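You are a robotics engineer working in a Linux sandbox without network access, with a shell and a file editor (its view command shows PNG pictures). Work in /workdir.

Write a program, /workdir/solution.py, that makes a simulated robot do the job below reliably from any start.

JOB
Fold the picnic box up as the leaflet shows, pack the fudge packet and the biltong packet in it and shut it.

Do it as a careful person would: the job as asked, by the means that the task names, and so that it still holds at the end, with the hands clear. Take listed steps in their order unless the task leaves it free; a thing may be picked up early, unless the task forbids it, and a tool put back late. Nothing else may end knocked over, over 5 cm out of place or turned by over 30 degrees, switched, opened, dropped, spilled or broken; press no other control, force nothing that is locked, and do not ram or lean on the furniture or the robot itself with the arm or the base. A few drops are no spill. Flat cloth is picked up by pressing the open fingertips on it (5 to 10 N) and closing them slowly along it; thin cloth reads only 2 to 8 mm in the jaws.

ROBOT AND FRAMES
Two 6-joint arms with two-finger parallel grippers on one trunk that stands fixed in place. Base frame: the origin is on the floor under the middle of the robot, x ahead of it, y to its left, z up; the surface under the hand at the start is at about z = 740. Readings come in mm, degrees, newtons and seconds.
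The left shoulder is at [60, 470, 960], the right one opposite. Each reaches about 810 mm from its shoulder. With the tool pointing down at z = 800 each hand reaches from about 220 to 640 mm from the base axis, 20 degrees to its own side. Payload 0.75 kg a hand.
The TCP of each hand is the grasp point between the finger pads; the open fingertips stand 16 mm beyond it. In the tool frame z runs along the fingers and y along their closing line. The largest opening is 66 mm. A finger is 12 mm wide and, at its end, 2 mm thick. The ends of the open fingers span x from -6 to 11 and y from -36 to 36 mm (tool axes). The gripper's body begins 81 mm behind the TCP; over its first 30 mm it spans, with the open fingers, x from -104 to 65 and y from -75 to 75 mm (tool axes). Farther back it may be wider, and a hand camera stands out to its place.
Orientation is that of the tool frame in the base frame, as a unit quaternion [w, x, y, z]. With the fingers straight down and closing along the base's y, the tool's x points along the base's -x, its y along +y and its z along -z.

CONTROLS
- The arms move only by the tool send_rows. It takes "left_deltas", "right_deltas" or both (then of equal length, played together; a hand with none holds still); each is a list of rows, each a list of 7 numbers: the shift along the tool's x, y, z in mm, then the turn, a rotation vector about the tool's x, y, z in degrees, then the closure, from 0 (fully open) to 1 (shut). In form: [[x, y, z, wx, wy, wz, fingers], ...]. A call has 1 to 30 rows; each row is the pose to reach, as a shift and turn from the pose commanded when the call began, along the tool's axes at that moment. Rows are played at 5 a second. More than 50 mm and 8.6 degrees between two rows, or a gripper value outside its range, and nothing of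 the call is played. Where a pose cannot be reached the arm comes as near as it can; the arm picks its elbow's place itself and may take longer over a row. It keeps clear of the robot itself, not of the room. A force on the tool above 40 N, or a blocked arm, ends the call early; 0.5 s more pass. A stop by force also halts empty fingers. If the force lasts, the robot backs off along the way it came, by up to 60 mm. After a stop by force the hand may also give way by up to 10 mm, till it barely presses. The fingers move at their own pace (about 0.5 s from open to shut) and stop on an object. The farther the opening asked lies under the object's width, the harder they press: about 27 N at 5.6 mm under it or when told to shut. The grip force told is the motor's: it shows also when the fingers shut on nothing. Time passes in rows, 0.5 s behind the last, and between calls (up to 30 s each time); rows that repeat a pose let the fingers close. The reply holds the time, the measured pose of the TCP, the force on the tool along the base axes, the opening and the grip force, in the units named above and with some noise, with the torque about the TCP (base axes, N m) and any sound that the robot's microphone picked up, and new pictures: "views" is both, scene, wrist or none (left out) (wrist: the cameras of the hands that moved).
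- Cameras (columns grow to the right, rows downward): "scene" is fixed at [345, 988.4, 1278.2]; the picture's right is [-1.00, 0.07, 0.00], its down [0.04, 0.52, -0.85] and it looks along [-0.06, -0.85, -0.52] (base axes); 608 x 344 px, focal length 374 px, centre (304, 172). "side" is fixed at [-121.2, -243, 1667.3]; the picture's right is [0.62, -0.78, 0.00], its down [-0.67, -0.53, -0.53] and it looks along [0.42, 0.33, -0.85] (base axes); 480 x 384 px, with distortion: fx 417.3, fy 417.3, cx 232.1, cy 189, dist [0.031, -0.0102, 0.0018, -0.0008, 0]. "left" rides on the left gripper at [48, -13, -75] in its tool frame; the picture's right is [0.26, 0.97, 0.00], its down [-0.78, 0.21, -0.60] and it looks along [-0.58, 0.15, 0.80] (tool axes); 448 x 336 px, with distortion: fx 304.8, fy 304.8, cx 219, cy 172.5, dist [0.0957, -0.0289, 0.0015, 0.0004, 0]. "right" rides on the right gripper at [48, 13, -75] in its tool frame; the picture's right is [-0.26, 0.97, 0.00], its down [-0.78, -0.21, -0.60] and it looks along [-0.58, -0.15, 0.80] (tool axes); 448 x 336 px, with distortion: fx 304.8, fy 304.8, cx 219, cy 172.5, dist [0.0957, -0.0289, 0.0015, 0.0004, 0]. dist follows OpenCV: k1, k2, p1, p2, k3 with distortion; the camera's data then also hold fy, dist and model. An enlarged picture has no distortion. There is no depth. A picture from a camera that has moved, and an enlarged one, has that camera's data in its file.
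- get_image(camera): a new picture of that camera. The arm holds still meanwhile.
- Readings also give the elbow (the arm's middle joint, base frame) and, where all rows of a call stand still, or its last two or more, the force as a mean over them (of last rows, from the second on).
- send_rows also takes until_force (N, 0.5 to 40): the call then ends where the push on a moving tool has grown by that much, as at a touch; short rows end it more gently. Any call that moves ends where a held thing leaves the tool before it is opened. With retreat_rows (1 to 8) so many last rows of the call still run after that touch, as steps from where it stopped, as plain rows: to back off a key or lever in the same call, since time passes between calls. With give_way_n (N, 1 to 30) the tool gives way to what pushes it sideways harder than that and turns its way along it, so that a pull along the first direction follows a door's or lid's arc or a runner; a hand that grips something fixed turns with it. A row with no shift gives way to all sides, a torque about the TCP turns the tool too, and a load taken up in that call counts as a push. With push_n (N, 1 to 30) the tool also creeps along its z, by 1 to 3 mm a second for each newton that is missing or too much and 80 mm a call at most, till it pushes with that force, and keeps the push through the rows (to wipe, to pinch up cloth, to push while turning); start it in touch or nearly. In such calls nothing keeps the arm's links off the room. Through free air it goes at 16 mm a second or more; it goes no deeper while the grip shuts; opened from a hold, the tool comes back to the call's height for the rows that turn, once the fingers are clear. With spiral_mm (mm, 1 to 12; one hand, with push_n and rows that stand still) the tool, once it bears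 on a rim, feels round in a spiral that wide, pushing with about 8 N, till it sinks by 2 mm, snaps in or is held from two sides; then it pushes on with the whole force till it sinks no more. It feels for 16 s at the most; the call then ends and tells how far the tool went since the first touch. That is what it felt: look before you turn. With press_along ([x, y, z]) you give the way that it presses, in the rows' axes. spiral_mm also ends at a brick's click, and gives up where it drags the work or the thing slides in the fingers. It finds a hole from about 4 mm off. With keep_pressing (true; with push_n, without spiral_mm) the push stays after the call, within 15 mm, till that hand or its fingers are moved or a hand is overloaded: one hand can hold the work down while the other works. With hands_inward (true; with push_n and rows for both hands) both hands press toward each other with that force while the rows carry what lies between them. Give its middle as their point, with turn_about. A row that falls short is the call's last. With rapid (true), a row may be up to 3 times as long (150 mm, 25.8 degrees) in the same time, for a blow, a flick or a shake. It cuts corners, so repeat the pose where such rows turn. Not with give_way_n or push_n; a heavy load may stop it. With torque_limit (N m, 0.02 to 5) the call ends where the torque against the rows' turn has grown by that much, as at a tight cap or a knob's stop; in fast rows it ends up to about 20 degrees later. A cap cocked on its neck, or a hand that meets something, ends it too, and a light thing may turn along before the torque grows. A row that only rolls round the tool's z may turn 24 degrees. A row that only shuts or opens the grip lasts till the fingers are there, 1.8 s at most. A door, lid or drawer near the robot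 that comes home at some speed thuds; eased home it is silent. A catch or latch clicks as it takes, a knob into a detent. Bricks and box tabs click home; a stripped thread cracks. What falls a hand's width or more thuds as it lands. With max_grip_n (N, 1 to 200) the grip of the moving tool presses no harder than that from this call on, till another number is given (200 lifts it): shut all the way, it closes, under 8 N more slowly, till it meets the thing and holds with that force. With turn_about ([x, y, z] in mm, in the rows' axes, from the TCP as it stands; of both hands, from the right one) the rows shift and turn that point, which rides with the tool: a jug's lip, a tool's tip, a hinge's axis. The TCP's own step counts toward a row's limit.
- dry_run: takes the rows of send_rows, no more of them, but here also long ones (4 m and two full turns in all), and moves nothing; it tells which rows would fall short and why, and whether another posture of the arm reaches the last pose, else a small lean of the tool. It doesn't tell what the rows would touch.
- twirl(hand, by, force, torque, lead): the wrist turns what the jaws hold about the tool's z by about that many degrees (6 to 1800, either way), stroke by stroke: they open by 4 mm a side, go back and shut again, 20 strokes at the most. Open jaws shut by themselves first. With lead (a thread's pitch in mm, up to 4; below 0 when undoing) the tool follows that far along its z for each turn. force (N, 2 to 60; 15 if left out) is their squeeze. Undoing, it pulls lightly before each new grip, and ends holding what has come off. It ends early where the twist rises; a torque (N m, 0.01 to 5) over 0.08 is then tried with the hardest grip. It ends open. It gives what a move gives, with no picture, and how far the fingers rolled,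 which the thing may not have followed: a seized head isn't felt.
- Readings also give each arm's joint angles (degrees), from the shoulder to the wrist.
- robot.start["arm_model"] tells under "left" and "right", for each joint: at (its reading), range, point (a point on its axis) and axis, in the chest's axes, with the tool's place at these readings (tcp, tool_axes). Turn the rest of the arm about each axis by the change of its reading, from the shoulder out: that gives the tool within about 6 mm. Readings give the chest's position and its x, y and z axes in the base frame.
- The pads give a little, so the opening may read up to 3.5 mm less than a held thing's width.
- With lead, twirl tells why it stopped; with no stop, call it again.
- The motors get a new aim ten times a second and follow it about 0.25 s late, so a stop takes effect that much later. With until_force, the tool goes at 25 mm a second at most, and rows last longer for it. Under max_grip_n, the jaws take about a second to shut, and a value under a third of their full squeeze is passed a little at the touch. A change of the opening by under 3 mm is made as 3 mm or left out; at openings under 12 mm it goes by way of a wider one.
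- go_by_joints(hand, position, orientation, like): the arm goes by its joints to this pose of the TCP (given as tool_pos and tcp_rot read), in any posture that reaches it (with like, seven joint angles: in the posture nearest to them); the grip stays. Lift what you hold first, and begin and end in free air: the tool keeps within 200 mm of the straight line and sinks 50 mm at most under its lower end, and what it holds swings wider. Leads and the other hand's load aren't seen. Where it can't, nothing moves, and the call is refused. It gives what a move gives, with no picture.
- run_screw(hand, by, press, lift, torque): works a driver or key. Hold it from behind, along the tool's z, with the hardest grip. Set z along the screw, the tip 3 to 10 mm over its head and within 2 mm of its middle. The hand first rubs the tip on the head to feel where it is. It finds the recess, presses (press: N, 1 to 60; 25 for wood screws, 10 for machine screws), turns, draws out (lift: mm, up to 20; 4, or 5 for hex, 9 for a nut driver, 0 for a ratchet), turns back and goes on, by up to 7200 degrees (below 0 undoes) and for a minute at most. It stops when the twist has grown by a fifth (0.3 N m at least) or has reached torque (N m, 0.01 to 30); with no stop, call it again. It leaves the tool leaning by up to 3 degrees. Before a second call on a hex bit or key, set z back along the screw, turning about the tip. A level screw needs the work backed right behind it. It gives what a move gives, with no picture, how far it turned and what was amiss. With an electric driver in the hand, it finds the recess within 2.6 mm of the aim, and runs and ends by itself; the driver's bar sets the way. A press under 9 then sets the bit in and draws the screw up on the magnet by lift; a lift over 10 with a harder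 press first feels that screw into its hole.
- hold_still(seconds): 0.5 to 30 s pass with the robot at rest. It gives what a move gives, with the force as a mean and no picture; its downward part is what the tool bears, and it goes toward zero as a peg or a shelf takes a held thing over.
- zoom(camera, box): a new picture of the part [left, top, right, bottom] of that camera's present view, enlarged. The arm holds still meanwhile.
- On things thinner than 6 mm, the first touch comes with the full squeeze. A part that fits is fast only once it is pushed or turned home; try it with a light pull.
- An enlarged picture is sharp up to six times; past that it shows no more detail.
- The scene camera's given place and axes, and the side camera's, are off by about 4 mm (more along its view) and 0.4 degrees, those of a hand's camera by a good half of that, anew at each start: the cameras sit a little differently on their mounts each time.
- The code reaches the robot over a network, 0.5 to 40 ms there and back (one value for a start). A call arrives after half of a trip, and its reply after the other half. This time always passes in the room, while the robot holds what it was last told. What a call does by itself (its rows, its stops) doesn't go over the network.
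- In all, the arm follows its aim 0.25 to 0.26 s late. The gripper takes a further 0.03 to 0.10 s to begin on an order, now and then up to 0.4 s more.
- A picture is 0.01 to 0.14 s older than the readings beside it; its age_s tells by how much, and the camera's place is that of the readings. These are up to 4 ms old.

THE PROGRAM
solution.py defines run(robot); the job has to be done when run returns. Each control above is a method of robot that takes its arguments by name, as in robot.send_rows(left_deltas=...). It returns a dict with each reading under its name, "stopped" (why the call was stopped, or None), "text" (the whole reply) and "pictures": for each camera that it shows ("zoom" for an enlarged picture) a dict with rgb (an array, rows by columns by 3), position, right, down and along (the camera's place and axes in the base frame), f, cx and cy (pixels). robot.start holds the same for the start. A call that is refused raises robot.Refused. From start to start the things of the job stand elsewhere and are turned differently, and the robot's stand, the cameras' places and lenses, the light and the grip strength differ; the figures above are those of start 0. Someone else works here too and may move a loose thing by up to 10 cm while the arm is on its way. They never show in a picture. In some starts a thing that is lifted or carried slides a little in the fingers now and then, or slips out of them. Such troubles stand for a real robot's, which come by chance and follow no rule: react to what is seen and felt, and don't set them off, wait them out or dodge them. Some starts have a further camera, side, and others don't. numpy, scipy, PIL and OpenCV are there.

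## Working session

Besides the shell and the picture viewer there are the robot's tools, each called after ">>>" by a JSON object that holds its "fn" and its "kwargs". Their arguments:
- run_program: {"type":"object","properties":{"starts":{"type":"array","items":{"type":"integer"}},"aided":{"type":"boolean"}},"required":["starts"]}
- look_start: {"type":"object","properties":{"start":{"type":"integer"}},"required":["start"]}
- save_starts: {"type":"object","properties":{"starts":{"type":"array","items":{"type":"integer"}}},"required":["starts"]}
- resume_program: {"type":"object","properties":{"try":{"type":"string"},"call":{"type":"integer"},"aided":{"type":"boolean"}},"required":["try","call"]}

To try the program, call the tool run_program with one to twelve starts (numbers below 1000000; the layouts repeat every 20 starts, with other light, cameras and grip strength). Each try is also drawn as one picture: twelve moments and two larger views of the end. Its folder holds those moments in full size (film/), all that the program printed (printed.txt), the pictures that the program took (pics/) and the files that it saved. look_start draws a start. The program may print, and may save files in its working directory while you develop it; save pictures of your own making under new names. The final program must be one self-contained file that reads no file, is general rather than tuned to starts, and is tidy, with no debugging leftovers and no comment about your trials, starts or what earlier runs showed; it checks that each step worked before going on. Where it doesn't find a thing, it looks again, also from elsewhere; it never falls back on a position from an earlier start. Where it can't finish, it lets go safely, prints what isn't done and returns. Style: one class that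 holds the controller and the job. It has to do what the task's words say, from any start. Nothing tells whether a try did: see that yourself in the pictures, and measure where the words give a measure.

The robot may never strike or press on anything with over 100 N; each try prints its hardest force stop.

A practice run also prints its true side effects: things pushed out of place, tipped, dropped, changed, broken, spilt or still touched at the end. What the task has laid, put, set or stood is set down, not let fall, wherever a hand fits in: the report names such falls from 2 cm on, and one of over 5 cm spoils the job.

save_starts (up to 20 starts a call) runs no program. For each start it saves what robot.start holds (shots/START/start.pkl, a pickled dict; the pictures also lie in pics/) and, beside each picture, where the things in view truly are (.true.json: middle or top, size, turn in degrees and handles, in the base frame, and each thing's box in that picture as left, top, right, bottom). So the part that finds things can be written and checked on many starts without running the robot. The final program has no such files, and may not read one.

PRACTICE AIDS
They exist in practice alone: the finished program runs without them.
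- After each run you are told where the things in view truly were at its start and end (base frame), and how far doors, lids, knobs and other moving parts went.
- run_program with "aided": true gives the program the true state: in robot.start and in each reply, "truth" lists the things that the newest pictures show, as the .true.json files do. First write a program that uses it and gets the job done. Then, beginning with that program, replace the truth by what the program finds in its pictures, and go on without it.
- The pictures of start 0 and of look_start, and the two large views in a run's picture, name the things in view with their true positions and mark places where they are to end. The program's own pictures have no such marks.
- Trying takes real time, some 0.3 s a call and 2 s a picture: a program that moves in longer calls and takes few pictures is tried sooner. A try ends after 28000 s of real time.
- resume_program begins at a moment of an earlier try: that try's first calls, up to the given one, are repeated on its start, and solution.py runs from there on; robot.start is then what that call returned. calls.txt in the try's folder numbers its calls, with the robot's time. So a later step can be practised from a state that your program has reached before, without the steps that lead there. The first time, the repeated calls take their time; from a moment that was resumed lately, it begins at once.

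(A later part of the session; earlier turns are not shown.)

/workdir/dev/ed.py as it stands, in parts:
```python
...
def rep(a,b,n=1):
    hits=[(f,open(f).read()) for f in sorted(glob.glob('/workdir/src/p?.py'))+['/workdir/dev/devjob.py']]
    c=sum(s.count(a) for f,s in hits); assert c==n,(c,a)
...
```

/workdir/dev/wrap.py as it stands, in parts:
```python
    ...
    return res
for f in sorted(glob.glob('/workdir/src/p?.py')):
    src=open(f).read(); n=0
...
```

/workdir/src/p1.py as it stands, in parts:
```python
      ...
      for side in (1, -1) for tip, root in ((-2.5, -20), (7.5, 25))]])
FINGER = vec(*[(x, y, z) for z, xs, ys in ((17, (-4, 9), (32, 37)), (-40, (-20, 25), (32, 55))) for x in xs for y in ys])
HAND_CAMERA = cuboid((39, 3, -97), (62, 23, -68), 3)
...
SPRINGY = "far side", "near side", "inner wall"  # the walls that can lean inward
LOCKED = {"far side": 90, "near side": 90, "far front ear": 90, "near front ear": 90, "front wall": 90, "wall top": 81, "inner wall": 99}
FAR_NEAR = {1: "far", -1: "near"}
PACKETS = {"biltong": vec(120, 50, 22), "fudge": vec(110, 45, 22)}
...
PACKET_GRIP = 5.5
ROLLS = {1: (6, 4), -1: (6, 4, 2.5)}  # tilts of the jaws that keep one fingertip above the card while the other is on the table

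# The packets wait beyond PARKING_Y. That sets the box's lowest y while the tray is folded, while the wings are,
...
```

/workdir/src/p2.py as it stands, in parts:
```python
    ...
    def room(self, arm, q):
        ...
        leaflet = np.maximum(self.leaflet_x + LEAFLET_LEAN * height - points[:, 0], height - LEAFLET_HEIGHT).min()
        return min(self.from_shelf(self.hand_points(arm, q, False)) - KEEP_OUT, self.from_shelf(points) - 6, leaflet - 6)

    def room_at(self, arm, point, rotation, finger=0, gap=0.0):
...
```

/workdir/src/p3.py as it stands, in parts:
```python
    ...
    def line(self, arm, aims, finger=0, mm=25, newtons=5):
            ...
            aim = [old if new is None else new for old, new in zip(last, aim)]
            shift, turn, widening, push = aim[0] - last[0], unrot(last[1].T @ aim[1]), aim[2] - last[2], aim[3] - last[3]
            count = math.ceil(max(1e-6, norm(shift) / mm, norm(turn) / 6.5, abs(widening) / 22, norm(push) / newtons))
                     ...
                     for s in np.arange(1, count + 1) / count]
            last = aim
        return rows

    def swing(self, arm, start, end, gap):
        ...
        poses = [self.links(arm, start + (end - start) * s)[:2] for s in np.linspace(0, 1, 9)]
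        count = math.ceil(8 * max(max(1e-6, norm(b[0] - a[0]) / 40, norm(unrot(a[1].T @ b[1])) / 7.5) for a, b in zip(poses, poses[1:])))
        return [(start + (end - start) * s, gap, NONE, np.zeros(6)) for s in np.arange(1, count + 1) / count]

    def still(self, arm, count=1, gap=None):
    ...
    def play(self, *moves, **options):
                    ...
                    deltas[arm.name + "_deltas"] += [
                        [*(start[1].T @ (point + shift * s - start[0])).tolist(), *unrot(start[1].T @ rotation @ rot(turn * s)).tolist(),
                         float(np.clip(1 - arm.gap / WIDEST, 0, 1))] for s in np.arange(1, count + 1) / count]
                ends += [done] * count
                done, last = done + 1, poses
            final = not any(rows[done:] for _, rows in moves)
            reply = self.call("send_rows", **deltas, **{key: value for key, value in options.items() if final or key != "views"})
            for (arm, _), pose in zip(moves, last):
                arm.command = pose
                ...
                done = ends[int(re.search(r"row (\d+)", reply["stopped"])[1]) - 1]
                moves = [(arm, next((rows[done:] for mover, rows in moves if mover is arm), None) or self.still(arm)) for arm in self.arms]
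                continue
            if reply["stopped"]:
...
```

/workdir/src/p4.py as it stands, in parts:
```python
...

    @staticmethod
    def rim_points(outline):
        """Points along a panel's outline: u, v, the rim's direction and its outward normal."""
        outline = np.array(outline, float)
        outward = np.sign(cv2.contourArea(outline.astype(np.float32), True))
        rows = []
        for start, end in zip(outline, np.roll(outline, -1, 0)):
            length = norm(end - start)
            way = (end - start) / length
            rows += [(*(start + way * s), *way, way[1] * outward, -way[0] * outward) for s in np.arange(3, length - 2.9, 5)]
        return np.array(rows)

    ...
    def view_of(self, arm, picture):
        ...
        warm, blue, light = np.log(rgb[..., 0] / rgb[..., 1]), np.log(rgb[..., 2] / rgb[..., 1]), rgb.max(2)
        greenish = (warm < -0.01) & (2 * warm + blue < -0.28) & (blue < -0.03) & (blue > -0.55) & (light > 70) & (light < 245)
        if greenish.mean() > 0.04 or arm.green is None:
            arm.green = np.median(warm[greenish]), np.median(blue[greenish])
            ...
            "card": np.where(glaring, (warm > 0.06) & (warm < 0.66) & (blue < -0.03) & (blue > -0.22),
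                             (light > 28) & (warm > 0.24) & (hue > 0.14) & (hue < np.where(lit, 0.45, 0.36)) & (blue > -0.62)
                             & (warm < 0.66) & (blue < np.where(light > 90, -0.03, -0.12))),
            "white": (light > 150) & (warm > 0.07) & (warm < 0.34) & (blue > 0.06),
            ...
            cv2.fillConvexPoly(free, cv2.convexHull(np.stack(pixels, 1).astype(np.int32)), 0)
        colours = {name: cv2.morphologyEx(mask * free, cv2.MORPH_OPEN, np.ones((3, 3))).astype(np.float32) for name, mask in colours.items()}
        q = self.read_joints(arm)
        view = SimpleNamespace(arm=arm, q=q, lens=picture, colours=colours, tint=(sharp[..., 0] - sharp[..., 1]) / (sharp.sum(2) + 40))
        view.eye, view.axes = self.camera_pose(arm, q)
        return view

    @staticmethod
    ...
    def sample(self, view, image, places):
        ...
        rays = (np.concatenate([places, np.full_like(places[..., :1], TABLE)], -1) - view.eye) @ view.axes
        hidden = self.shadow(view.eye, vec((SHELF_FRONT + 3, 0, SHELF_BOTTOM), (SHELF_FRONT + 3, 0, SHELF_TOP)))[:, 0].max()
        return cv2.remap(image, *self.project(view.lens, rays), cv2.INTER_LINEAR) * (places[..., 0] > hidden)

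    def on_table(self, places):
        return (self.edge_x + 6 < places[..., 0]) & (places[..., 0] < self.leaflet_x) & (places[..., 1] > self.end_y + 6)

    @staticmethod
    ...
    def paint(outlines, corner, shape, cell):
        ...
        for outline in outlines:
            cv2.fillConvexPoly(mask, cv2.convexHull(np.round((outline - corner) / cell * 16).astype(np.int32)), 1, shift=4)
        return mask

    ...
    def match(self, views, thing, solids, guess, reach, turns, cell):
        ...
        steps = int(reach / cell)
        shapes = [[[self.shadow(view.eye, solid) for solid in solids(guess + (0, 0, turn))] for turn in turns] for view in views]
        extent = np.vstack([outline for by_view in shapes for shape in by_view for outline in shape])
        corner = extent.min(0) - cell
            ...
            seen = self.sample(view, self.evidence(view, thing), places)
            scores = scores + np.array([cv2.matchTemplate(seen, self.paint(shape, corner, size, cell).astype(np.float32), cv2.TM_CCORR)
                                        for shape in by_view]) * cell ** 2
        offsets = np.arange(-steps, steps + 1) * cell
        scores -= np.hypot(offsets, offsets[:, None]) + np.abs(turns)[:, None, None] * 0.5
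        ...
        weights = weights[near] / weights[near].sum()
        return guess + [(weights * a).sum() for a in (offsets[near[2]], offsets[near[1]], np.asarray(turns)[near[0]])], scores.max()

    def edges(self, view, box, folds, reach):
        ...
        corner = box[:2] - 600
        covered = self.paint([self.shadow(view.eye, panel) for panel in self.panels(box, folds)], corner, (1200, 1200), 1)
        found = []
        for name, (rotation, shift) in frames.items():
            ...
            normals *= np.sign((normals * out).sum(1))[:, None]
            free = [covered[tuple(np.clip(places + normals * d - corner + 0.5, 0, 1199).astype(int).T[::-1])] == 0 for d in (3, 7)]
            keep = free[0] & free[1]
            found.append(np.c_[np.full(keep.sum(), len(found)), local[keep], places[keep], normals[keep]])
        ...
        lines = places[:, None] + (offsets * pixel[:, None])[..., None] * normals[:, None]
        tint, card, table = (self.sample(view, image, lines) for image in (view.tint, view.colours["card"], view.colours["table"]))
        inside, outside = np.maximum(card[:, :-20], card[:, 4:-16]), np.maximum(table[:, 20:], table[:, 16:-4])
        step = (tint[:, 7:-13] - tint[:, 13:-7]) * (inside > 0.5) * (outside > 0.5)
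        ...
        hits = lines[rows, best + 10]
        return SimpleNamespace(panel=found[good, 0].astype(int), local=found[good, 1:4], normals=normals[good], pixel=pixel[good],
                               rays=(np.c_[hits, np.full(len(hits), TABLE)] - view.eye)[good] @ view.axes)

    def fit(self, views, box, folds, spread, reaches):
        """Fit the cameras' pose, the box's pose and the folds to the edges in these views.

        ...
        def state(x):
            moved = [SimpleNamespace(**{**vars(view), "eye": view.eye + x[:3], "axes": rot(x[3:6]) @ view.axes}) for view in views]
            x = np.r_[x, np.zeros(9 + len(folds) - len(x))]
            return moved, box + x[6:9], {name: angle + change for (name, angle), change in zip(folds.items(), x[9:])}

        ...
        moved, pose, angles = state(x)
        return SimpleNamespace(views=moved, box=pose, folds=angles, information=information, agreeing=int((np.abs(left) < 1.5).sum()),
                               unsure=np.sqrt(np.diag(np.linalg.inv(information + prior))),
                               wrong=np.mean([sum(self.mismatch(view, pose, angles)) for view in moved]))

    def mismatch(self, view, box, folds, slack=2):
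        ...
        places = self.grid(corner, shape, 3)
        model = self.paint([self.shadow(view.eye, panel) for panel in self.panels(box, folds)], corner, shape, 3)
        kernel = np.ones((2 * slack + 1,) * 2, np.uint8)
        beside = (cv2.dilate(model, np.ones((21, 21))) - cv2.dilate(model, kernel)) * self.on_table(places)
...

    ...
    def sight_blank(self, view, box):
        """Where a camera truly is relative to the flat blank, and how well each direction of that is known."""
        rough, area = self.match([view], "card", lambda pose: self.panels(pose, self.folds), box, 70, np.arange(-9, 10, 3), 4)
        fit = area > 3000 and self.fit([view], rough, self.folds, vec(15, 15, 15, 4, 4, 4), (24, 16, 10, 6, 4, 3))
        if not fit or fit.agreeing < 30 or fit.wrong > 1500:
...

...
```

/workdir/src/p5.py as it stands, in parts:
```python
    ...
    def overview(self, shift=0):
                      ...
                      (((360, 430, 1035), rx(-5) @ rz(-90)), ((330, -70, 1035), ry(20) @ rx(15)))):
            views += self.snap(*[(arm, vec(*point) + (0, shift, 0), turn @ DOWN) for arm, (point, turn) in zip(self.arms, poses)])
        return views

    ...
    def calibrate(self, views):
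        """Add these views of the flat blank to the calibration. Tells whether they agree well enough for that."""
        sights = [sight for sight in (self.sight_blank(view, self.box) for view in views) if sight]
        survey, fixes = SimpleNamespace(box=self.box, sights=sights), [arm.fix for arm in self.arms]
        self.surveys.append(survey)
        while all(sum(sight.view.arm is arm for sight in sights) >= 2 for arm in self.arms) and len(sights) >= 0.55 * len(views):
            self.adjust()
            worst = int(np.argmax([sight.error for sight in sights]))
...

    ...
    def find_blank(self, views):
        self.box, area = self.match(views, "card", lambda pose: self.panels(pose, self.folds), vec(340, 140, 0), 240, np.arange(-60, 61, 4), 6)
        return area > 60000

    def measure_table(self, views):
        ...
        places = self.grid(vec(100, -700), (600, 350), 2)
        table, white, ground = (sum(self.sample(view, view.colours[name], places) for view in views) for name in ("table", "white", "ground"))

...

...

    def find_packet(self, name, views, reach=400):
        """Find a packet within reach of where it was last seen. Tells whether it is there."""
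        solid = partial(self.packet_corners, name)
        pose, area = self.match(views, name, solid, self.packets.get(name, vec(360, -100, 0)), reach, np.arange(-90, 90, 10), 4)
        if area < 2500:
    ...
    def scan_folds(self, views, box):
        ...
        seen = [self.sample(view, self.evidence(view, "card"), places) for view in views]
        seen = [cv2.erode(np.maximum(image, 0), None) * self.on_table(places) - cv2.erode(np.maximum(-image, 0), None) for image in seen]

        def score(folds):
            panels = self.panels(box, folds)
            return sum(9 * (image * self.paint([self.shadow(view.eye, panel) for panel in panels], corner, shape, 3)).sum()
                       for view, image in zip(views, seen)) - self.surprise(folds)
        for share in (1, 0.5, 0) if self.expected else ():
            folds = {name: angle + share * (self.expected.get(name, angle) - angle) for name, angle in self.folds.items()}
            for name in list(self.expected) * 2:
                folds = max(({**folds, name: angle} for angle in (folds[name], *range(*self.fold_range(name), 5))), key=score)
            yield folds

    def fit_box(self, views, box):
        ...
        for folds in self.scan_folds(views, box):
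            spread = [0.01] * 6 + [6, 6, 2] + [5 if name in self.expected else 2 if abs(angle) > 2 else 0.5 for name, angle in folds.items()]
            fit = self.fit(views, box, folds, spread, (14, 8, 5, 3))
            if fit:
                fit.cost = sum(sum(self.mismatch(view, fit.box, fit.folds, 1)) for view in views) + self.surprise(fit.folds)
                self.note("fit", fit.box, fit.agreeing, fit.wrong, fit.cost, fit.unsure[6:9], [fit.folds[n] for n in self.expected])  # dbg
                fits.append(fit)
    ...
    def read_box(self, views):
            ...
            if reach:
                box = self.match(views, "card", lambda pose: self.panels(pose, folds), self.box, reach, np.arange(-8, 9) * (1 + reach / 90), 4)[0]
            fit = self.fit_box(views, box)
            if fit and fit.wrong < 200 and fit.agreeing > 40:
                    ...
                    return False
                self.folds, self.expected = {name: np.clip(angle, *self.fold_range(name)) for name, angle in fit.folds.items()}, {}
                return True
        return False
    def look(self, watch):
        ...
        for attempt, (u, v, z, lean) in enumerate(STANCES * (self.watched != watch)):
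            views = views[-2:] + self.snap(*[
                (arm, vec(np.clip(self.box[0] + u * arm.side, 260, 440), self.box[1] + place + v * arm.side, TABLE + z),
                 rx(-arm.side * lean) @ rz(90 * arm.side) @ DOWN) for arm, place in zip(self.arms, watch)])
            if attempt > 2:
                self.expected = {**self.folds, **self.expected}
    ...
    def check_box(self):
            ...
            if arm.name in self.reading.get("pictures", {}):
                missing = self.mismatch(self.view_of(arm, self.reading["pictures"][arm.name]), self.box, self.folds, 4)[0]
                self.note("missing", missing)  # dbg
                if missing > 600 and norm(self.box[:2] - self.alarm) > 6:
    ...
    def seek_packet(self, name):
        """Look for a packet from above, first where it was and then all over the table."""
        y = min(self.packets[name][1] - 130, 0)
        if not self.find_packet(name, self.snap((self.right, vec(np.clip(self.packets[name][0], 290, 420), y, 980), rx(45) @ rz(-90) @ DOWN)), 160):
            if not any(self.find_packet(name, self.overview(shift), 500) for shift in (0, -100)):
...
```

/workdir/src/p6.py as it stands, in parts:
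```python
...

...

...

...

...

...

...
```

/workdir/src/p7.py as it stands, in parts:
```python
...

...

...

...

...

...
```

```bash
cd /workdir && cat > /tmp/e1.py <<'E'
import sys; sys.path.insert(0,'/workdir/dev')
from ed import rep,cut
rep('''FINGER = vec(*[(x, y, z) for z, xs, ys in ((17, (-4, 9), (32, 37)), (-40, (-20, 25), (32, 55))) for x in xs for y in ys])''',
'''FINGER = vec(*product((-4, 9), (32, 37), (17,)), *product((-20, 25), (32, 55), (-40,)))''')
rep('''"near front ear": 90, "front wall": 90, "wall top"''','''"near front ear": 90,
          "front wall": 90, "wall top"''')
rep('''ROLLS = {1: (6, 4), -1: (6, 4, 2.5)}  # tilts of the jaws that keep one fingertip above the card while the other is on the table
''','''# Tilts of the jaws that keep one fingertip above the card while the other is on the table.
ROLLS = {1: (6, 4), -1: (6, 4, 2.5)}
''')
rep('''        return min(self.from_shelf(self.hand_points(arm, q, False)) - KEEP_OUT, self.from_shelf(points) - 6, leaflet - 6)
''','''        margin = self.from_shelf(self.hand_points(arm, q, False)) - KEEP_OUT
        return min(margin, self.from_shelf(points) - 6, leaflet - 6)
''')
cut('''            shift, turn, widening, push = aim[0]''','''            last = aim''','''            shift, turn = aim[0] - last[0], unrot(last[1].T @ aim[1])
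            widening, push = aim[2] - last[2], aim[3] - last[3]
            count = math.ceil(max(1e-6, norm(shift) / mm, norm(turn) / 6.5, abs(widening) / 22, norm(push) / newtons))
            for s in np.arange(1, count + 1) / count:
                pose = last[0] + shift * s, last[1] @ rot(turn * s)
                rows.append(self.row(arm, *pose, last[2] + widening * s, last[3] + push * s, finger))
''')
rep('''        count = math.ceil(8 * max(max(1e-6, norm(b[0] - a[0]) / 40, norm(unrot(a[1].T @ b[1])) / 7.5) for a, b in zip(poses, poses[1:])))
''','''        count = math.ceil(8 * max(max(1e-6, norm(b[0] - a[0]) / 40, norm(unrot(a[1].T @ b[1])) / 7.5)
                                  for a, b in zip(poses, poses[1:])))
''')
rep('''                        [*(start[1].T @ (point + shift * s - start[0])).tolist(), *unrot(start[1].T @ rotation @ rot(turn * s)).tolist(),
''','''                        [*(start[1].T @ (point + shift * s - start[0])).tolist(),
                         *unrot(start[1].T @ rotation @ rot(turn * s)).tolist(),
''')
rep('''            reply = self.call("send_rows", **deltas, **{key: value for key, value in options.items() if final or key != "views"})
''','''            asked = {key: value for key, value in options.items() if final or key != "views"}
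            reply = self.call("send_rows", **deltas, **asked)
''')
rep('''                moves = [(arm, next((rows[done:] for mover, rows in moves if mover is arm), None) or self.still(arm)) for arm in self.arms]
''','''                remaining = {arm.name: rows[done:] for arm, rows in moves}
                moves = [(arm, remaining.get(arm.name) or self.still(arm)) for arm in self.arms]
''')
# p4
rep('''            rows += [(*(start + way * s), *way, way[1] * outward, -way[0] * outward) for s in np.arange(3, length - 2.9, 5)]
''','''            normal = way[1] * outward, -way[0] * outward
            rows += [(*(start + way * s), *way, *normal) for s in np.arange(3, length - 2.9, 5)]
''')
rep('''        greenish = (warm < -0.01) & (2 * warm + blue < -0.28) & (blue < -0.03) & (blue > -0.55) & (light > 70) & (light < 245)
''','''        greenish = ((warm < -0.01) & (2 * warm + blue < -0.28) & (blue < -0.03) & (blue > -0.55)
                    & (light > 70) & (light < 245))
''')
rep('''(hue < np.where(lit, 0.45, 0.36)) & (blue > -0.62)
                             & (warm < 0.66)''','''(hue < np.where(lit, 0.45, 0.36))
                             & (blue > -0.62) & (warm < 0.66)''')
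rep('''.astype(np.float32) for name, mask in colours.items()}
        q = self.read_joints(arm)
        view = SimpleNamespace(arm=arm, q=q, lens=picture, colours=colours, tint=(sharp[..., 0] - sharp[..., 1]) / (sharp.sum(2) + 40))
        view.eye, view.axes = self.camera_pose(arm, q)
        return view
''','''.astype(np.float32)
                   for name, mask in colours.items()}
        tint, q = (sharp[..., 0] - sharp[..., 1]) / (sharp.sum(2) + 40), self.read_joints(arm)
        eye, axes = self.camera_pose(arm, q)
        return SimpleNamespace(arm=arm, q=q, lens=picture, colours=colours, tint=tint, eye=eye, axes=axes)
''')
rep('''        hidden = self.shadow(view.eye, vec((SHELF_FRONT + 3, 0, SHELF_BOTTOM), (SHELF_FRONT + 3, 0, SHELF_TOP)))[:, 0].max()
''','''        shelf = vec((SHELF_FRONT + 3, 0, SHELF_BOTTOM), (SHELF_FRONT + 3, 0, SHELF_TOP))
        hidden = self.shadow(view.eye, shelf)[:, 0].max()
''')
rep('''        return (self.edge_x + 6 < places[..., 0]) & (places[..., 0] < self.leaflet_x) & (places[..., 1] > self.end_y + 6)
''','''        x, y = places[..., 0], places[..., 1]
        return (self.edge_x + 6 < x) & (x < self.leaflet_x) & (y > self.end_y + 6)
''')
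rep('''            cv2.fillConvexPoly(mask, cv2.convexHull(np.round((outline - corner) / cell * 16).astype(np.int32)), 1, shift=4)
''','''            hull = cv2.convexHull(np.round((outline - corner) / cell * 16).astype(np.int32))
            cv2.fillConvexPoly(mask, hull, 1, shift=4)
''')
rep('''for turn in turns] for view in views]''','''for turn in turns]
                  for view in views]''')
cut('''            scores = scores + np.array([cv2.matchTemplate''','''        offsets = np.arange(-steps''','''            masks = [self.paint(shape, corner, size, cell).astype(np.float32) for shape in by_view]
            scores = scores + np.array([cv2.matchTemplate(seen, mask, cv2.TM_CCORR) for mask in masks]) * cell ** 2
''')
rep('''        return guess + [(weights * a).sum() for a in (offsets[near[2]], offsets[near[1]], np.asarray(turns)[near[0]])], scores.max()
''','''        change = [(weights * a).sum() for a in (offsets[near[2]], offsets[near[1]], np.asarray(turns)[near[0]])]
        return guess + change, scores.max()
''')
rep('''        covered = self.paint([self.shadow(view.eye, panel) for panel in self.panels(box, folds)], corner, (1200, 1200), 1)
''','''        covered = self.silhouette(view, self.panels(box, folds), corner, (1200, 1200), 1)
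''')
rep('''        model = self.paint([self.shadow(view.eye, panel) for panel in self.panels(box, folds)], corner, shape, 3)
''','''        model = self.silhouette(view, self.panels(box, folds), corner, shape, 3)
''')
rep('''self.paint([self.shadow(view.eye, panel) for panel in panels], corner, shape, 3)).sum()''','''self.silhouette(view, panels, corner, shape, 3)).sum()''')
rep('''    @staticmethod
    def evidence(''','''    def silhouette(self, view, panels, corner, shape, cell):
        return self.paint([self.shadow(view.eye, panel) for panel in panels], corner, shape, cell)

    @staticmethod
    def evidence(''')
rep('''T[::-1])] == 0 for d in (3, 7)]''','''T[::-1])] == 0
                    for d in (3, 7)]''')
rep('''(self.sample(view, image, lines) for image in''','''(self.sample(view, image, lines)
                             for image in''')
cut('''        return SimpleNamespace(panel=found[good''','''    def fit(''','''        rays = (np.c_[hits, np.full(len(hits), TABLE)] - view.eye)[good] @ view.axes
        return SimpleNamespace(panel=found[good, 0].astype(int), local=found[good, 1:4], normals=normals[good],
                               pixel=pixel[good], rays=rays)

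''')
rep('''rot(x[3:6]) @ view.axes}) for view in views]''','''rot(x[3:6]) @ view.axes})
                     for view in views]''')
rep('''        return SimpleNamespace(views=moved, box=pose, folds=angles, information=information, agreeing=int((np.abs(left) < 1.5).sum()),
''','''        return SimpleNamespace(views=moved, box=pose, folds=angles, information=information,
                               agreeing=int((np.abs(left) < 1.5).sum()),
''')
# p5
rep('''        rough, area = self.match([view], "card", lambda pose: self.panels(pose, self.folds), box, 70, np.arange(-9, 10, 3), 4)
''','''        blank = partial(self.panels, folds=self.folds)
        rough, area = self.match([view], "card", blank, box, 70, np.arange(-9, 10, 3), 4)
''')
rep('''turn @ DOWN) for arm, (point, turn) in zip(self.arms, poses)])''','''turn @ DOWN)
                                 for arm, (point, turn) in zip(self.arms, poses)])''')
rep('''        while all(sum(sight.view.arm is arm for sight in sights) >= 2 for arm in self.arms) and len(sights) >= 0.55 * len(views):
''','''        while (len(sights) >= 0.55 * len(views)
               and all(sum(sight.view.arm is arm for sight in sights) >= 2 for arm in self.arms)):
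''')
rep('''        self.box, area = self.match(views, "card", lambda pose: self.panels(pose, self.folds), vec(340, 140, 0), 240, np.arange(-60, 61, 4), 6)
''','''        blank = partial(self.panels, folds=self.folds)
        self.box, area = self.match(views, "card", blank, vec(340, 140, 0), 240, np.arange(-60, 61, 4), 6)
''')
rep('''for view in views) for name in ("table", "white", "ground"))''','''for view in views)
                                for name in ("table", "white", "ground"))''')
rep('''        solid = partial(self.packet_corners, name)
        pose, area = self.match(views, name, solid, self.packets.get(name, vec(360, -100, 0)), reach,''','''        solid, guess = partial(self.packet_corners, name), self.packets.get(name, vec(360, -100, 0))
        pose, area = self.match(views, name, solid, guess, reach,''')
rep('''np.maximum(-image, 0), None) for image in seen]''','''np.maximum(-image, 0), None)
                for image in seen]''')
rep('''(self.expected.get(name, angle) - angle) for name''','''(self.expected.get(name, angle) - angle)
                     for name''')
rep('''                folds = max(({**folds, name: angle} for angle in (folds[name], *range(*self.fold_range(name), 5))), key=score)
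''','''                angles = folds[name], *range(*self.fold_range(name), 5)
                folds = max(({**folds, name: angle} for angle in angles), key=score)
''')
rep('''            spread = [0.01] * 6 + [6, 6, 2] + [5 if name in self.expected else 2 if abs(angle) > 2 else 0.5 for name, angle in folds.items()]
            fit = self.fit(views, box, folds, spread, (14, 8, 5, 3))
''','''            doubts = [5 if name in self.expected else 2 if abs(angle) > 2 else 0.5 for name, angle in folds.items()]
            fit = self.fit(views, box, folds, [0.01] * 6 + [6, 6, 2] + doubts, (14, 8, 5, 3))
''')
rep('''                fit.cost = sum(sum(self.mismatch(view, fit.box, fit.folds, 1)) for view in views) + self.surprise(fit.folds)
''','''                misfit = sum(sum(self.mismatch(view, fit.box, fit.folds, 1)) for view in views)
                fit.cost = misfit + self.surprise(fit.folds)
''')
rep('''                box = self.match(views, "card", lambda pose: self.panels(pose, folds), self.box, reach, np.arange(-8, 9) * (1 + reach / 90), 4)[0]
''','''                turns = np.arange(-8, 9) * (1 + reach / 90)
                box = self.match(views, "card", partial(self.panels, folds=folds), self.box, reach, turns, 4)[0]
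''')
rep('''                self.folds, self.expected = {name: np.clip(angle, *self.fold_range(name)) for name, angle in fit.folds.items()}, {}
''','''                self.folds = {name: np.clip(angle, *self.fold_range(name)) for name, angle in fit.folds.items()}
                self.expected = {}
''')
cut('''            views = views[-2:] + self.snap(*[''','''            if attempt > 2:''','''            x, y = self.box[:2]
            views = views[-2:] + self.snap(*[
                (arm, vec(np.clip(x + u * arm.side, 260, 440), y + place + v * arm.side, TABLE + z),
                 rx(-arm.side * lean) @ rz(90 * arm.side) @ DOWN) for arm, place in zip(self.arms, watch)])
''')
rep('''                missing = self.mismatch(self.view_of(arm, self.reading["pictures"][arm.name]), self.box, self.folds, 4)[0]
''','''                view = self.view_of(arm, self.reading["pictures"][arm.name])
                missing = self.mismatch(view, self.box, self.folds, 4)[0]
''')
cut('''        y = min(self.packets[name][1] - 130, 0)''','''            if not any(self.find_packet''','''        above = vec(np.clip(self.packets[name][0], 290, 420), min(self.packets[name][1] - 130, 0), 980)
        if not self.find_packet(name, self.snap((self.right, above, rx(45) @ rz(-90) @ DOWN)), 160):
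''')
E
python3 /tmp/e1.py && awk 'length>120 && !/# dbg$/{print FILENAME": "FNR": "$0}' src/p[1-5].py; grep -n "def \|super()" dev/devjob.py | head -50
```

```text
8:def true_name(n):
12:def fmt(x):
17:def angles(f): return " ".join(f"{SHORT[n]}:{a:.0f}" for n, a in f.items() if abs(a) > 1.5)
19:    def __init__(self, robot):
24:        else: super().__init__(robot)
26:    def absorb(self, r):
33:    def say(self, *a): print(*a, file=self.out, flush=True)
34:    def call(self, control, **arguments):
36:        r = super().call(control, **arguments); self.absorb(r)
41:    def tight(self, arm, ahead):
44:    def gauged(self, p):
46:    def true_box(self, gauged=True):
52:    def true_folds(self): return {n: self.truth[true_name(n)]["now"] if true_name(n) in self.truth else 0. for n in self.folds}
53:    def shot(self, tag):
56:    def shot2(self, tag):
65:    def note(self, tag, *items):
84:    def steps(self): return super().steps()[self.done:]
85:    def survey(self):
86:        if not RESUME: super().survey(); self.say("table", self.leaflet_x, self.edge_x, self.end_y)
87:    def rezero(self, arm):
88:        if not (RESUME and self.step_name and not any(e["kind"] == "state" for e in self.log)): super().rezero(arm)
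89:    def view_of(self, arm, picture):
90:        view = super().view_of(arm, picture); view.index = len(self.log)
95:    def calibrate(self, views):
96:        ok = super().calibrate(views); self.log.append(dict(kind="calibrate", n=self.n, views=[v.index for v in views], ok=ok))
101:    def read_box(self, views):
103:        ok = super().read_box(views); entry.update(ok=ok, got=(self.box, dict(self.folds)))
111:    def look(self, watch):
112:        try: super().look(watch)
116:def run(robot):
```

```bash
cd /workdir && cat > /tmp/e2.py <<'E'
import sys; sys.path.insert(0,'/workdir/dev')
from ed import rep,cut
def br(a,b,n):
    "break between a and b with n spaces of indent"
    rep(a+' '+b,a+'\n'+' '*n+b)
br('''- corners[:, 0]).min(),''','''panels[0][:, 0].min() - self.edge_x + 10]''',17)
rep('''        best = max((vec(x, y, 2) for x in range(270, 460, 20) for y in np.arange(lowest, HIGHEST_Y - 30, 20)), key=merit)
''','''        places = [vec(x, y, 2) for x in range(270, 460, 20) for y in np.arange(lowest, HIGHEST_Y - 30, 20)]
        best = max(places, key=merit)
''')
cut('''        grips, down = [], -12 * UP''','''        for step, aims in enumerate([*way[1:]''','''        def room(grip):
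            arm, place, rotation = grip
            return min(6, *(self.room_at(arm, self.at(*place, box), rotation) for box in (self.box, goal)))

        def tips():
            return np.array([(*self.tip_pose(arm, 0, self.read_joints(arm))[0][:2], TABLE + CARD) for arm in self.arms])

        grips, down = [], -12 * UP
        for arm, places in zip(self.arms, ((125, 200), (-125, -175) if self.folds["front wall"] < 3 else (-50,))):
            grips.append(max([(arm, (u, v, CARD), rx(-arm.side * lean) @ DOWN)
                              for u, v, lean in product((0, 40, -40), places, (20, 32, 44))], key=room))
        self.hop(*[(arm, self.at(*place) + 11 * UP, rotation, 0, 0) for arm, place, rotation in grips])
        self.play(*[(arm, self.line(arm, [to(self.at(*place)), to(force=down)], mm=5)) for arm, place, _ in grips])
        start, shift = tips() - self.at(0, 0, 0), goal - self.box
        count = math.ceil(max(norm(shift[:2]), 3 * abs(shift[2])) / 15) + 1
        way = np.array([start @ rz(shift[2] * s).T + self.at(0, 0, 0, self.box + shift * s)
                        for s in np.linspace(0, 1, count + 1)])
        pulls = (way[1] - way[0]) * 2.2 / max(np.linalg.norm(way[1] - way[0], axis=1).max(), 1)
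''')
br('''force=down + pull)], mm=8))''','''for arm, aim, pull''',24)
br('''to(tip + 12 * UP)], newtons=6))''','''for arm, tip''',20)
cut('''        self.move(arm, to(edge - under * UP - sink, force''','''        self.note("engaged"''','''        self.move(arm, to(edge - under * UP - sink, force=-push / 2 * outward - 2 * on_table),
                  to(force=-push * outward - 2 * on_table), to(force=-push * outward), finger=finger, mm=3, newtons=4)
''')
cut('''        self.move(arm, *[to(arc(angle, length) - under * UP - sink * 0.6''','''        self.note("stroke"''','''        angles = np.linspace(rest + 3, top, int((top - rest) / 6) + 1)
        self.move(arm, *[to(arc(angle, length) - under * UP - sink * 0.6 ** step,
                            force=-np.clip(400 / length / sin(angle), 4, push) * outward)
                         for step, angle in enumerate(angles, 1)], finger=finger)
''')
rep('''to(arc(12, length + 4), force=NONE), to(arc(0, length + 7) + 10 * UP),
                      finger''','''to(arc(12, length + 4), force=NONE),
                      to(arc(0, length + 7) + 10 * UP), finger''')
rep('''            if rest < 12 and not self.prise(arm, finger, arc, outward, length, 0, (12, 13, 15, 17) if "side" in name else (10, 11, 13, 15)):
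''','''            pushes = (12, 13, 15, 17) if "side" in name else (10, 11, 13, 15)
            if rest < 12 and not self.prise(arm, finger, arc, outward, length, 0, pushes):
''')
rep('''force=-4 * outward) for angle, opening in ((72, 50), (85, 42), (100, 34), (112, 26))
                if angle''','''force=-4 * outward)
                for angle, opening in ((72, 50), (85, 42), (100, 34), (112, 26)) if angle''')
cut('''        self.move(arm, *[to(arc(angle, length - 10), gap=opening, force=force * pressing(angle))''','''    def side_poses''','''        release = (145, 20, 5), (135, 22, 3), (120, 26, 1), (105, 34, 0), (92, 42, 0), (80, 44, 0)
        self.move(arm, *[to(arc(angle, length - 10), gap=opening, force=force * pressing(angle))
                         for angle, opening, force in release], finger=finger)
        if "side" in name:
            self.move(arm, *[to(self.at(u * k, crease[1], z)) for u, z in ((88, 44), (80, 48), (80, 85))],
                      finger=-finger, mm=9)

''')
rep('''(0, roll * k, turn), gap, -1), (worker, (88 * k, v, 44), (0, roll * k, turn), 44, 1)]
                                   for roll in ROLLS[k]])''','''(0, roll * k, turn), gap, -1),
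                                    (worker, (88 * k, v, 44), (0, roll * k, turn), 44, 1)] for roll in ROLLS[k]])''')
rep('''first, 60, outer), (worker, (85 * k, 54 * end, 24), (lean, 0, 90 * end), 0, 0)],
                     WATCH_TRAY)''','''first, 60, outer),
                              (worker, (85 * k, 54 * end, 24), (lean, 0, 90 * end), 0, 0)], WATCH_TRAY)''')
cut('''        rows = self.line(worker, [to(at(106, 123, 25)''','''        if 5 < self.reading[worker.name''','''        self.move(worker, to(at(106, 123, 25), gap=45), to(at(88, 126, 16)), to(at(75, 122, 15)), to(at(64, 113, 16)),
                  to(at(57, 100, 18), self.tool(lean, 0, 90 * end)), to(at(55, 84, 22)),
                  *[to(gap=gap) for gap in (34, 23, 13, 13)], finger=outer, mm=9)
        self.move(worker, *[to(at(u, v, 24), gap=gap) for u, v, gap in (
            (45, 92, 13), (48, 100, 13), (50, 104, 26), (51, 105, 40), (52, 105, 54), (52, 105, 66),
            (52, 103, 66), (51, 97, 66), (49, 88, 66), (48, 78, 66), (48, 66, 66), (50, 54, 66))], finger=-outer)
        pinch = [to(at(85, 54, 24), gap=gap) for gap in (53, 40, 26, 17, 10, 0, 0, 0, 0, 0)]
        self.play((worker, self.line(worker, pinch)), (holder, self.line(holder, [to(force=-7 * UP)])))
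''')
rep('''for gap, z in ((14, 24), (22, 24), (30, 28), (38, 34), (44, 44), (44, 58), (44, 74), (44, 90))],
                  finger=outer)''','''for gap, z in (
            (14, 24), (22, 24), (30, 28), (38, 34), (44, 44), (44, 58), (44, 74), (44, 90))], finger=outer)''')
rep('''            self.station(TRAY_Y, [held, (arm, (0, -211, 0), (15, 0, 0), 50, -1), (arm, (0, -92, 15), (-12, 0, 0), 30, -1)], WATCH_FRONT)
''','''            poses = [held, (arm, (0, -211, 0), (15, 0, 0), 50, -1), (arm, (0, -92, 15), (-12, 0, 0), 30, -1)]
            self.station(TRAY_Y, poses, WATCH_FRONT)
''')
rep('''(60, 86, 45), (72, 86, 45))], finger=-1, mm=14)''','''(60, 86, 45), (72, 86, 45))],
                      finger=-1, mm=14)''')
cut('''        under = lambda angle: arc(angle, 111)''','''        if self.folds["wall top"] + self.folds["inner wall"] < 30''','''
        def under(angle):
            if angle < 59:
                return arc(angle, 111) - (outward * cos(59) + UP * sin(59)) * 28
            return arc(angle, 83 + (angle - 59) * 0.3)

''')
br('''gap=np.clip((angle - 45) * 1.4, 0, 50))''','''for angle in np.linspace(wall + 5''',29)
cut('''        spans = ((-32, 58''','''            self.note("roll", arm, -1)''','''        # Each span: v and z of the outer fingertip and of the inner one, the push inward and the push down.
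        spans = ((-32, 58, 3, 93, 3, 0), (-26, 56, 10, 93, 4, 1), (-20, 52, 18, 90, 3, 1), (-14, 47, 26, 85, 2, 1),
                 (-11, 42, 33, 79, 1, 1), (-9, 36, 39, 71, 1, 2), (-7, 30, 43, 62, 1, 2), (-6, 25, 45, 54, 1, 3),
                 (-5, 21, 45, 46, 1, 4), (-4, 18, 43, 37, 1, 4), (-3, 16, 39, 29, 1, 3), (-2, 15, 34, 23, 2, 2),
                 (-2, 15, 29, 18, 3, 1), (-2, 15, 25, 15.5, 3, 0))
        for part in (spans[first:5], spans[5:8], spans[8:11], spans[11:]):
            part = [(-2 if first else v, *others) for v, *others in part]
            self.move(arm, *[to(inside(v, z), self.tool(atan2(far_z - z, far_v - v)),
                                min(WIDEST, math.hypot(far_v - v, far_z - z)), -push * outward - press * UP)
                             for v, z, far_v, far_z, push, press in part], finger=-1)
''')
br('''gap, -2 * outward)''','''for v, lean, gap in ((-5.9''',25)
cut('''        self.move(arm, *[to(inside(-9.8 + 9.8 * share''','''        self.note("pinch", arm''','''        pinch = (0, 22, 2), (0.1, 18, 3), (0.25, 14, 4), (0.4, 11, 4), (0.6, 7.5, 4), (0.8, 7.5, 4), *[(1, 7.5, 4)] * 2
        self.move(arm, *[to(inside(-9.8 + 9.8 * share, z + (15 - z) * share), self.tool(12 * share - 12), gap,
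                            lift * UP - 2 * outward) for share, gap, lift in pinch], finger=-1)
''')
rep('''self.tool(-28)), to(arc(0, 217 - 98 * sin(min(rest, 12))) + 2 * UP, force=-1.5 * outward),
                      finger=1''','''self.tool(-28)),
                      to(arc(0, 217 - 98 * sin(min(rest, 12))) + 2 * UP, force=-1.5 * outward), finger=1''')
rep('''            self.move(arm, *[to(arc(angle, radius), self.tool(lean), force=NONE) for angle, radius, lean in (
                (8, 208, -35), (14, 204, -42), (24, 198, -48), (36, 190, -52)) if angle > min(rest, 30)], finger=1, mm=14)
''','''            scoop = (8, 208, -35), (14, 204, -42), (24, 198, -48), (36, 190, -52)
            self.move(arm, *[to(arc(angle, radius), self.tool(lean), force=NONE)
                             for angle, radius, lean in scoop if angle > min(rest, 30)], finger=1, mm=14)
''')
rep('''(25, 22, 0.4, 5), (45, 10, 0.2, 4), (70, 4, 0, 3)''','''(25, 22, 0.4, 5),
            (45, 10, 0.2, 4), (70, 4, 0, 3)''')
br('''min(flap, 116 - wall - lid))''','''for wall, lid in''',31)
rep('''        poses = self.roomy(WING_Y, [[held, (self.left, (132.7 * k, 245, 0), (0, roll * k, 90), 50 if k > 0 else 62, -k)] for roll in ROLLS[k]])
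        self.station(WING_Y, poses, WATCH_LID)
        angles, gap = poses[1][2:4]
''','''        edge, gap = (132.7 * k, 245, 0), 50 if k > 0 else 62
        poses = self.roomy(WING_Y, [[held, (self.left, edge, (0, roll * k, 90), gap, -k)] for roll in ROLLS[k]])
        self.station(WING_Y, poses, WATCH_LID)
        angles = poses[1][2]
''')
br('''for s in np.linspace(1, 0, 6)],''','''to(force=self.way(4 * k''',18)
rep('''        path = [(max(angle, wall), max(bend, lid), along, lean) for angle, bend, along, lean in (
            (28, 12, 150, -60), (45, 10, 130, -70), (62, 12, 95, -70), (76, 14, 60, -66), (84, 16, 46, -62)) if angle > min(wall, 80)]
''','''        path = (28, 12, 150, -60), (45, 10, 130, -70), (62, 12, 95, -70), (76, 14, 60, -66), (84, 16, 46, -62)
        path = [(max(angle, wall), max(bend, lid), *others) for angle, bend, *others in path if angle > min(wall, 80)]
''')
rep('''            self.hop((arm, point + self.way(0, 30 + max(0, (edge - point) @ self.way(0, 1))), self.tool(path[0][3]), 0, 0))
''','''            behind = point + self.way(0, 30 + max(0, (edge - point) @ self.way(0, 1)))
            self.hop((arm, behind, self.tool(path[0][3]), 0, 0))
''')
br('''along, 2.5), self.tool(lean))''','''for angle, bend, along, lean in path]''',25)
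cut('''        self.move(arm, *[to(self.on_lid(angle, np.clip(lid, bend, 62)''','''        self.note("ajar"''','''        path = ((86, 18, 14, -60, 1), (88, 20, 28, -60, 1), (89, 23, 42, -60, 1.5), (90, 26, 54, -60, 1.5),
                (90, 30, 63, -59, 2), (91, 35, 63, -59, 2), (91, 40, 63, -59, 2), (91, 45, 63, -59, 2),
                (91, 50, 62, -56, 2), (91, 55, 62, -53, 2), (91, 59, 61, -51, 2), (91, 62, 61, -49, 2),
                (91, 62, 61, -49, 0))
        self.move(arm, *[to(self.on_lid(angle, np.clip(lid, bend, 62), 44, 2), self.tool(lean), gap, self.way(0, -push))
                         for angle, bend, gap, lean, push in path], finger=-1)
''')
cut('''        lid = lambda angle, along=132''','''        self.move(arm, to(self.at(0, -135, 34))''','''
        def lid(angle, along=132):
            return self.on_lid(90, angle, along, CARD / 2)

        def flap(angle, bend, along):
            return (self.on_lid(90, angle, 173.4) + along * self.way(0, -sin(angle + bend), cos(angle + bend))
                    + CARD / 2 * self.way(0, cos(angle + bend), sin(angle + bend)))

        def span(pairs, force=NONE):
            aims = [(back, (back - front) @ self.way(0, 1), (back - front)[2]) for back, front in pairs]
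            self.move(arm, *[to(back, self.tool(atan2(up, ahead)), min(WIDEST, math.hypot(up, ahead)), force)
                             for back, ahead, up in aims], finger=1)

''')
cut('''            (61, 142, 61, 48, 31)''','''        self.note("flap bent"''','''            (61, 142, 61, 48, 31), (61, 142, 61.5, 58, 31), (61, 141, 62, 68, 31), (61, 140, 62.5, 78, 31),
            (61.5, 138, 63, 88, 31), (62, 136, 64, 98, 32), (62.5, 134, 65, 107, 33), (63, 132, 66, 115, 34),
            (64, 132, 67, 123, 35), (65, 132, 68, 127, 35))])
''')
rep('''for angle, v, z in ((68, -60, 79)''','''for angle, v, z in (
            (68, -60, 79)''')
rep('''for angle, v, z in ((82, -80, 63)''','''for angle, v, z in (
            (82, -80, 63)''')
rep('''        self.station(PACKING_Y, [(self.right, (0, -95, 30), (45, 0, 0), 0, 0), (self.left, (0, 340, 20), (-42, 0, 0), 0, 0)], WATCH_BOX)
''','''        poses = [(self.right, (0, -95, 30), (45, 0, 0), 0, 0), (self.left, (0, 340, 20), (-42, 0, 0), 0, 0)]
        self.station(PACKING_Y, poses, WATCH_BOX)
''')
# p7
rep('''        for pitch, roll in sorted(product((0, 12, -12, 24, -24), (0, 6, -6, 12, -12)), key=lambda o: abs(o[0]) + 3 * abs(o[1])):
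''','''        leans = product((0, 12, -12, 24, -24), (0, 6, -6, 12, -12))
        for pitch, roll in sorted(leans, key=lambda lean: abs(lean[0]) + 3 * abs(lean[1])):
''')
br('''float(p[2]))''','''for p, s in''',22)
br('''rotations[1]), mm=20),''','''partial(self.settle, arm),''',21)
br('''low + floor - 1), force=NONE),''','''mm=8, until_force=14)''',18)
cut('''        rotations = [ry(lean) @ rz(turn)''','''        self.hop((arm, top + 12''','''        rotations = [ry(lean) @ rz(turn) @ DOWN for lean in (0, 8, -8, 16, -16, 24, -24) for turn in (0, 180, 90, -90)]
        points = top, top + 70 * UP, top + 40 * way
        rotation = max(rotations, key=lambda turned: min(8, *(self.room_at(arm, point, turned) for point in points)))
''')
br('''in self.packets.items()''','''if self.packet_corners(name, pose)[0][:, 1].max()''',16)
cut('''        blank = cv2.minAreaRect(''','''    def park(''','''        corners = (np.vstack(self.panels(self.box, self.folds)) - self.at(0, 0, 0)) @ rz(self.box[2])
        middle, blank_size, turn = cv2.minAreaRect(corners[:, :2].astype(np.float32))
        blank, pose, spots = vec(*self.at(*middle, 0)[:2], self.box[2] + turn), self.packets[name], []
        for x, y, yaw in product(range(240, 520, 10), range(0, 160, 8), (0, 90)):
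            half = np.abs(rz(yaw) @ PACKETS[name]) / 2
            spot = vec(x, PARKING_Y - half[1] - 9 - y, yaw)
            if (self.edge_x + 8 < x - half[0] and x + half[0] < self.leaflet_x - 15 - slack
                    and spot[1] - half[1] > self.end_y - 6 and not self.crowds(name, spot, other, 96 + 2 * slack)
                    and not self.overlap(spot, PACKETS[name] + 16, blank, blank_size)):
                spots.append(spot)
        spots.sort(key=lambda spot: norm(spot[:2] - pose[:2]) + 40 * abs(sin(spot[2] - pose[2]))
                   + 2 * max(0, 290 - spot[0]))
        return (spot for spot in spots[:80]
                if self.grasp_for(pose, spot, 9) and self.grasp_for(spot, vec(390, PACKING_Y, 90)))

''')
rep('''        return (np.abs(corners[:, :2]) < 74).all() and not any(self.crowds(key, self.place_for(key), self.packets[name], 62) for key in waiting)
''','''        crowding = any(self.crowds(key, self.place_for(key), self.packets[name], 62) for key in waiting)
        return (np.abs(corners[:, :2]) < 74).all() and not crowding
''')
rep('''        self.station(PACKING_Y, [(self.right, (u, 0, 9), (12, 0, -90), 0, 0) for u in PACKET_PLACES.values()], WATCH_BOX)
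''','''        poses = [(self.right, (u, 0, 9), (12, 0, -90), 0, 0) for u in PACKET_PLACES.values()]
        self.station(PACKING_Y, poses, WATCH_BOX)
''')
cut('''        tray, front, lid, box = (partial''','''    def recalibrate''','''        def folded(name, angle):
            return lambda: self.folds[name] > angle

        def creased(name, angle):
            return lambda: name in self.creased and self.folds[name] > angle

        watches = WATCH_TRAY, WATCH_FRONT, WATCH_LID, WATCH_SHUT
        tray, front, lid, box = (partial(self.look, watch) for watch in watches)
        clear = ("clear the working area", lambda: [self.seek_packet(name) for name in PACKETS],
                 lambda: not self.in_the_way(), self.park, 8)
        return [
            clear,
            ("bring the blank into reach", tray, lambda: len(self.surveys) > 1, self.recalibrate, 3),
            ("raise the far side", tray, folded("far side", 65), partial(self.fold_side, 1, 140), 5),
            *[(f"fold the {FAR_NEAR[k]} side", tray, creased(f"{FAR_NEAR[k]} side", 80),
               partial(self.fold_side, k, 162), 5) for k in (-1, 1)],
            *[(f"fold the {FAR_NEAR[k]} {name} ear", tray, creased(f"{FAR_NEAR[k]} {name} ear", 80),
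               partial(self.fold_ear, k, end), 4) for k in (1, -1) for name, end in (("front", -1), ("back", 1))],
            clear,
            ("roll the front wall over the ears", front, self.locked, self.fold_front, 12),
            ("fold the back wall and the flap", lid, creased("back wall", -5), self.fold_back, 5),
            clear,
            *[(f"fold the {FAR_NEAR[k]} wing", lid, creased(f"{FAR_NEAR[k]} wing", 89),
               partial(self.fold_wing, k), 5) for k in (1, -1)],
            ("lift the lid off the table", lid, lambda: self.lid_edge_height() > 20, self.lift_lid, 3),
            *[(f"pack the {name} packet", partial(self.seek_packet, name), partial(self.packed, name),
               partial(self.pack, name), 5) for name in PACKETS],
            ("shut the lid", box, self.shut, self.shut_lid, 4),
        ]

''')
E
python3 /tmp/e2.py && awk 'length>120 && !/# dbg$/{print FILENAME": "FNR": "$0}' src/p[1-7].py; cat dev/l2; dev/build final
```

```text
#!/usr/bin/env python3
# l2 TAG 'Sim2 args' [NAME=VALUE...] [resume TAG INDEX] : whole job on the replica
import os; os.environ['OMP_NUM_THREADS']=os.environ['OPENBLAS_NUM_THREADS']='1'
import sys,time,pickle; sys.path.insert(0,'/workdir/dev')
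from sim2 import *
from importlib.machinery import SourceFileLoader
cv2.setNumThreads(1); os.makedirs('/tmp/l',exist_ok=True)
tag=sys.argv[1]; a=sys.argv[3:]; G={'OUT':f'/tmp/l/{tag}.txt','LOG':f'/tmp/l/{tag}.pkl','__name__':'job'}
src=SourceFileLoader('b','/workdir/dev/build').load_module().source(True); open(f'/tmp/l/{tag}.py','w').write(src); exec(compile(src,f'/tmp/l/{tag}.py','exec'),G)
if 'resume' in a:
    i=a.index('resume'); e=next(e for e in pickle.load(open(f'/tmp/l/{a[i+1]}.pkl','rb')) if e['kind']=='state' and e['index']==int(a[i+2])); G['RESUME']=e['state']; rb=pickle.load(open(f'/tmp/l/{a[i+1]}.{a[i+2]}.sim','rb')); rb.film=[]; rb.hits={}; rb.near={}; del a[i:i+3]
else: rb=eval(f'Sim2({sys.argv[2]})')
G['rb']=rb
for x in a: exec(x,G)
note=G['Dev'].note
def note2(self,t,*items):
    if t=='step': pickle.dump(rb,open(f'/tmp/l/{tag}.{self.done}.sim','wb'))
    note(self,t,*items)
G['Dev'].note=note2
t0=time.time(); J=G['run'](rb)
J.say(f'{time.time()-t0:.0f}s real, {rb.d.time:.0f}s sim, peak {rb.peak:.0f}',{'|'.join(k):float(v) for k,v in rb.hits.items() if any(w in k[0]+k[1] for w in ('rail','mount','cam','wrist','fore','upper','shelf','leaflet')) or ('finger' in k[0] and 'finger' in k[1] and k[0][0]!=k[1][0]) or ('packet' in k[0]+k[1] and 'table' not in k)}); J.say('near',getattr(rb,'near',0)); rb.save(6,f'/tmp/l/{tag}.png')
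1615 lines
```

```bash
cd /workdir && sed 's#/workdir/src/p#/workdir/keep/src_060pre/p#' dev/build > dev/build_old && sed "s#/workdir/dev/build'#/workdir/dev/build_old'#" dev/l2 > dev/l2_old && chmod +x dev/l2_old && (dev/l2_old eqo '5' OVERRIDE=False > /tmp/eqo.out 2>&1 & dev/l2 eqn '5' OVERRIDE=False > /tmp/eqn.out 2>&1; wait); tail -3 /tmp/eqo.out /tmp/eqn.out; wc -l /tmp/l/eqo.txt /tmp/l/eqn.txt; diff /tmp/l/eqo.txt /tmp/l/eqn.txt | head -20; tail -5 /tmp/l/eqn.txt | cut -c1-250
```

```text
  474 /tmp/l/eqo.txt
  474 /tmp/l/eqn.txt
  948 total
6c6
< [8] t=23 real=11 STEP clear the working area |  [0.0 0.0 0.0]
---
> [8] t=23 real=10 STEP clear the working area |  [0.0 0.0 0.0]
27c27
< [47] t=81 real=20 STEP bring the blank into reach |  [0.0 0.0 0.0]
---
> [47] t=81 real=22 STEP bring the blank into reach |  [0.0 0.0 0.0]
62c62
< [74] t=127 real=33 STEP raise the far side |  [-0.1 0.0 0.0]
---
> [74] t=127 real=40 STEP raise the far side |  [-0.1 0.0 0.0]
77c77
< [98] t=168 real=41 STEP fold the near side | fs:78 [-0.0 0.0 -0.0]
---
> [98] t=168 real=50 STEP fold the near side | fs:78 [-0.0 0.0 -0.0]
114c114
< [141] t=235 real=53 STEP fold the far side | fs:78 ns:86 nbe:-35 nfe:-35 [-0.0 -0.1 0.0]
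---
> [141] t=235 real=64 STEP fold the far side | fs:78 ns:86 nbe:-35 nfe:-35 [-0.0 -0.1 0.0]
[596] t=1026 GAVE UP it does not stay as it should | fs:89 ns:89 fbe:79 nbe:87 ffe:90 nfe:90 fw:89 wt:90 iw:90 bw:11 l:2 fwg:96 nwg:86 fl:67 [-1.5 -0.9 -0.1]
END t=1026 real=225
END fs:89 ns:89 fbe:79 nbe:87 ffe:90 nfe:90 fw:89 wt:90 iw:90 bw:11 l:2 fwg:96 nwg:86 fl:67 [164.3 -100.4 11.0] [40.1 -137.3 11.0]
225s real, 1026s sim, peak 38 {'biltong packet|right finger1': 5.7, 'biltong packet|right finger-1': 5.7, 'fudge packet|right finger1': 6.0, 'fudge packet|right finger-1': 5.9, 'right back ear|right mount': 4.5, 'right mount|right side': 6.0}
near {'right rail|right front ear': (10, 170), 'left rail|leaflet1': (12, 214), 'right mount|right back ear': (0, 461), 'left rail|right cam': (11, 458), 'left cam|right rail': (11, 459), 'left cam|right cam': (7, 514), 'right mount|right side': (0, tail: option used in invalid context -- 3
```

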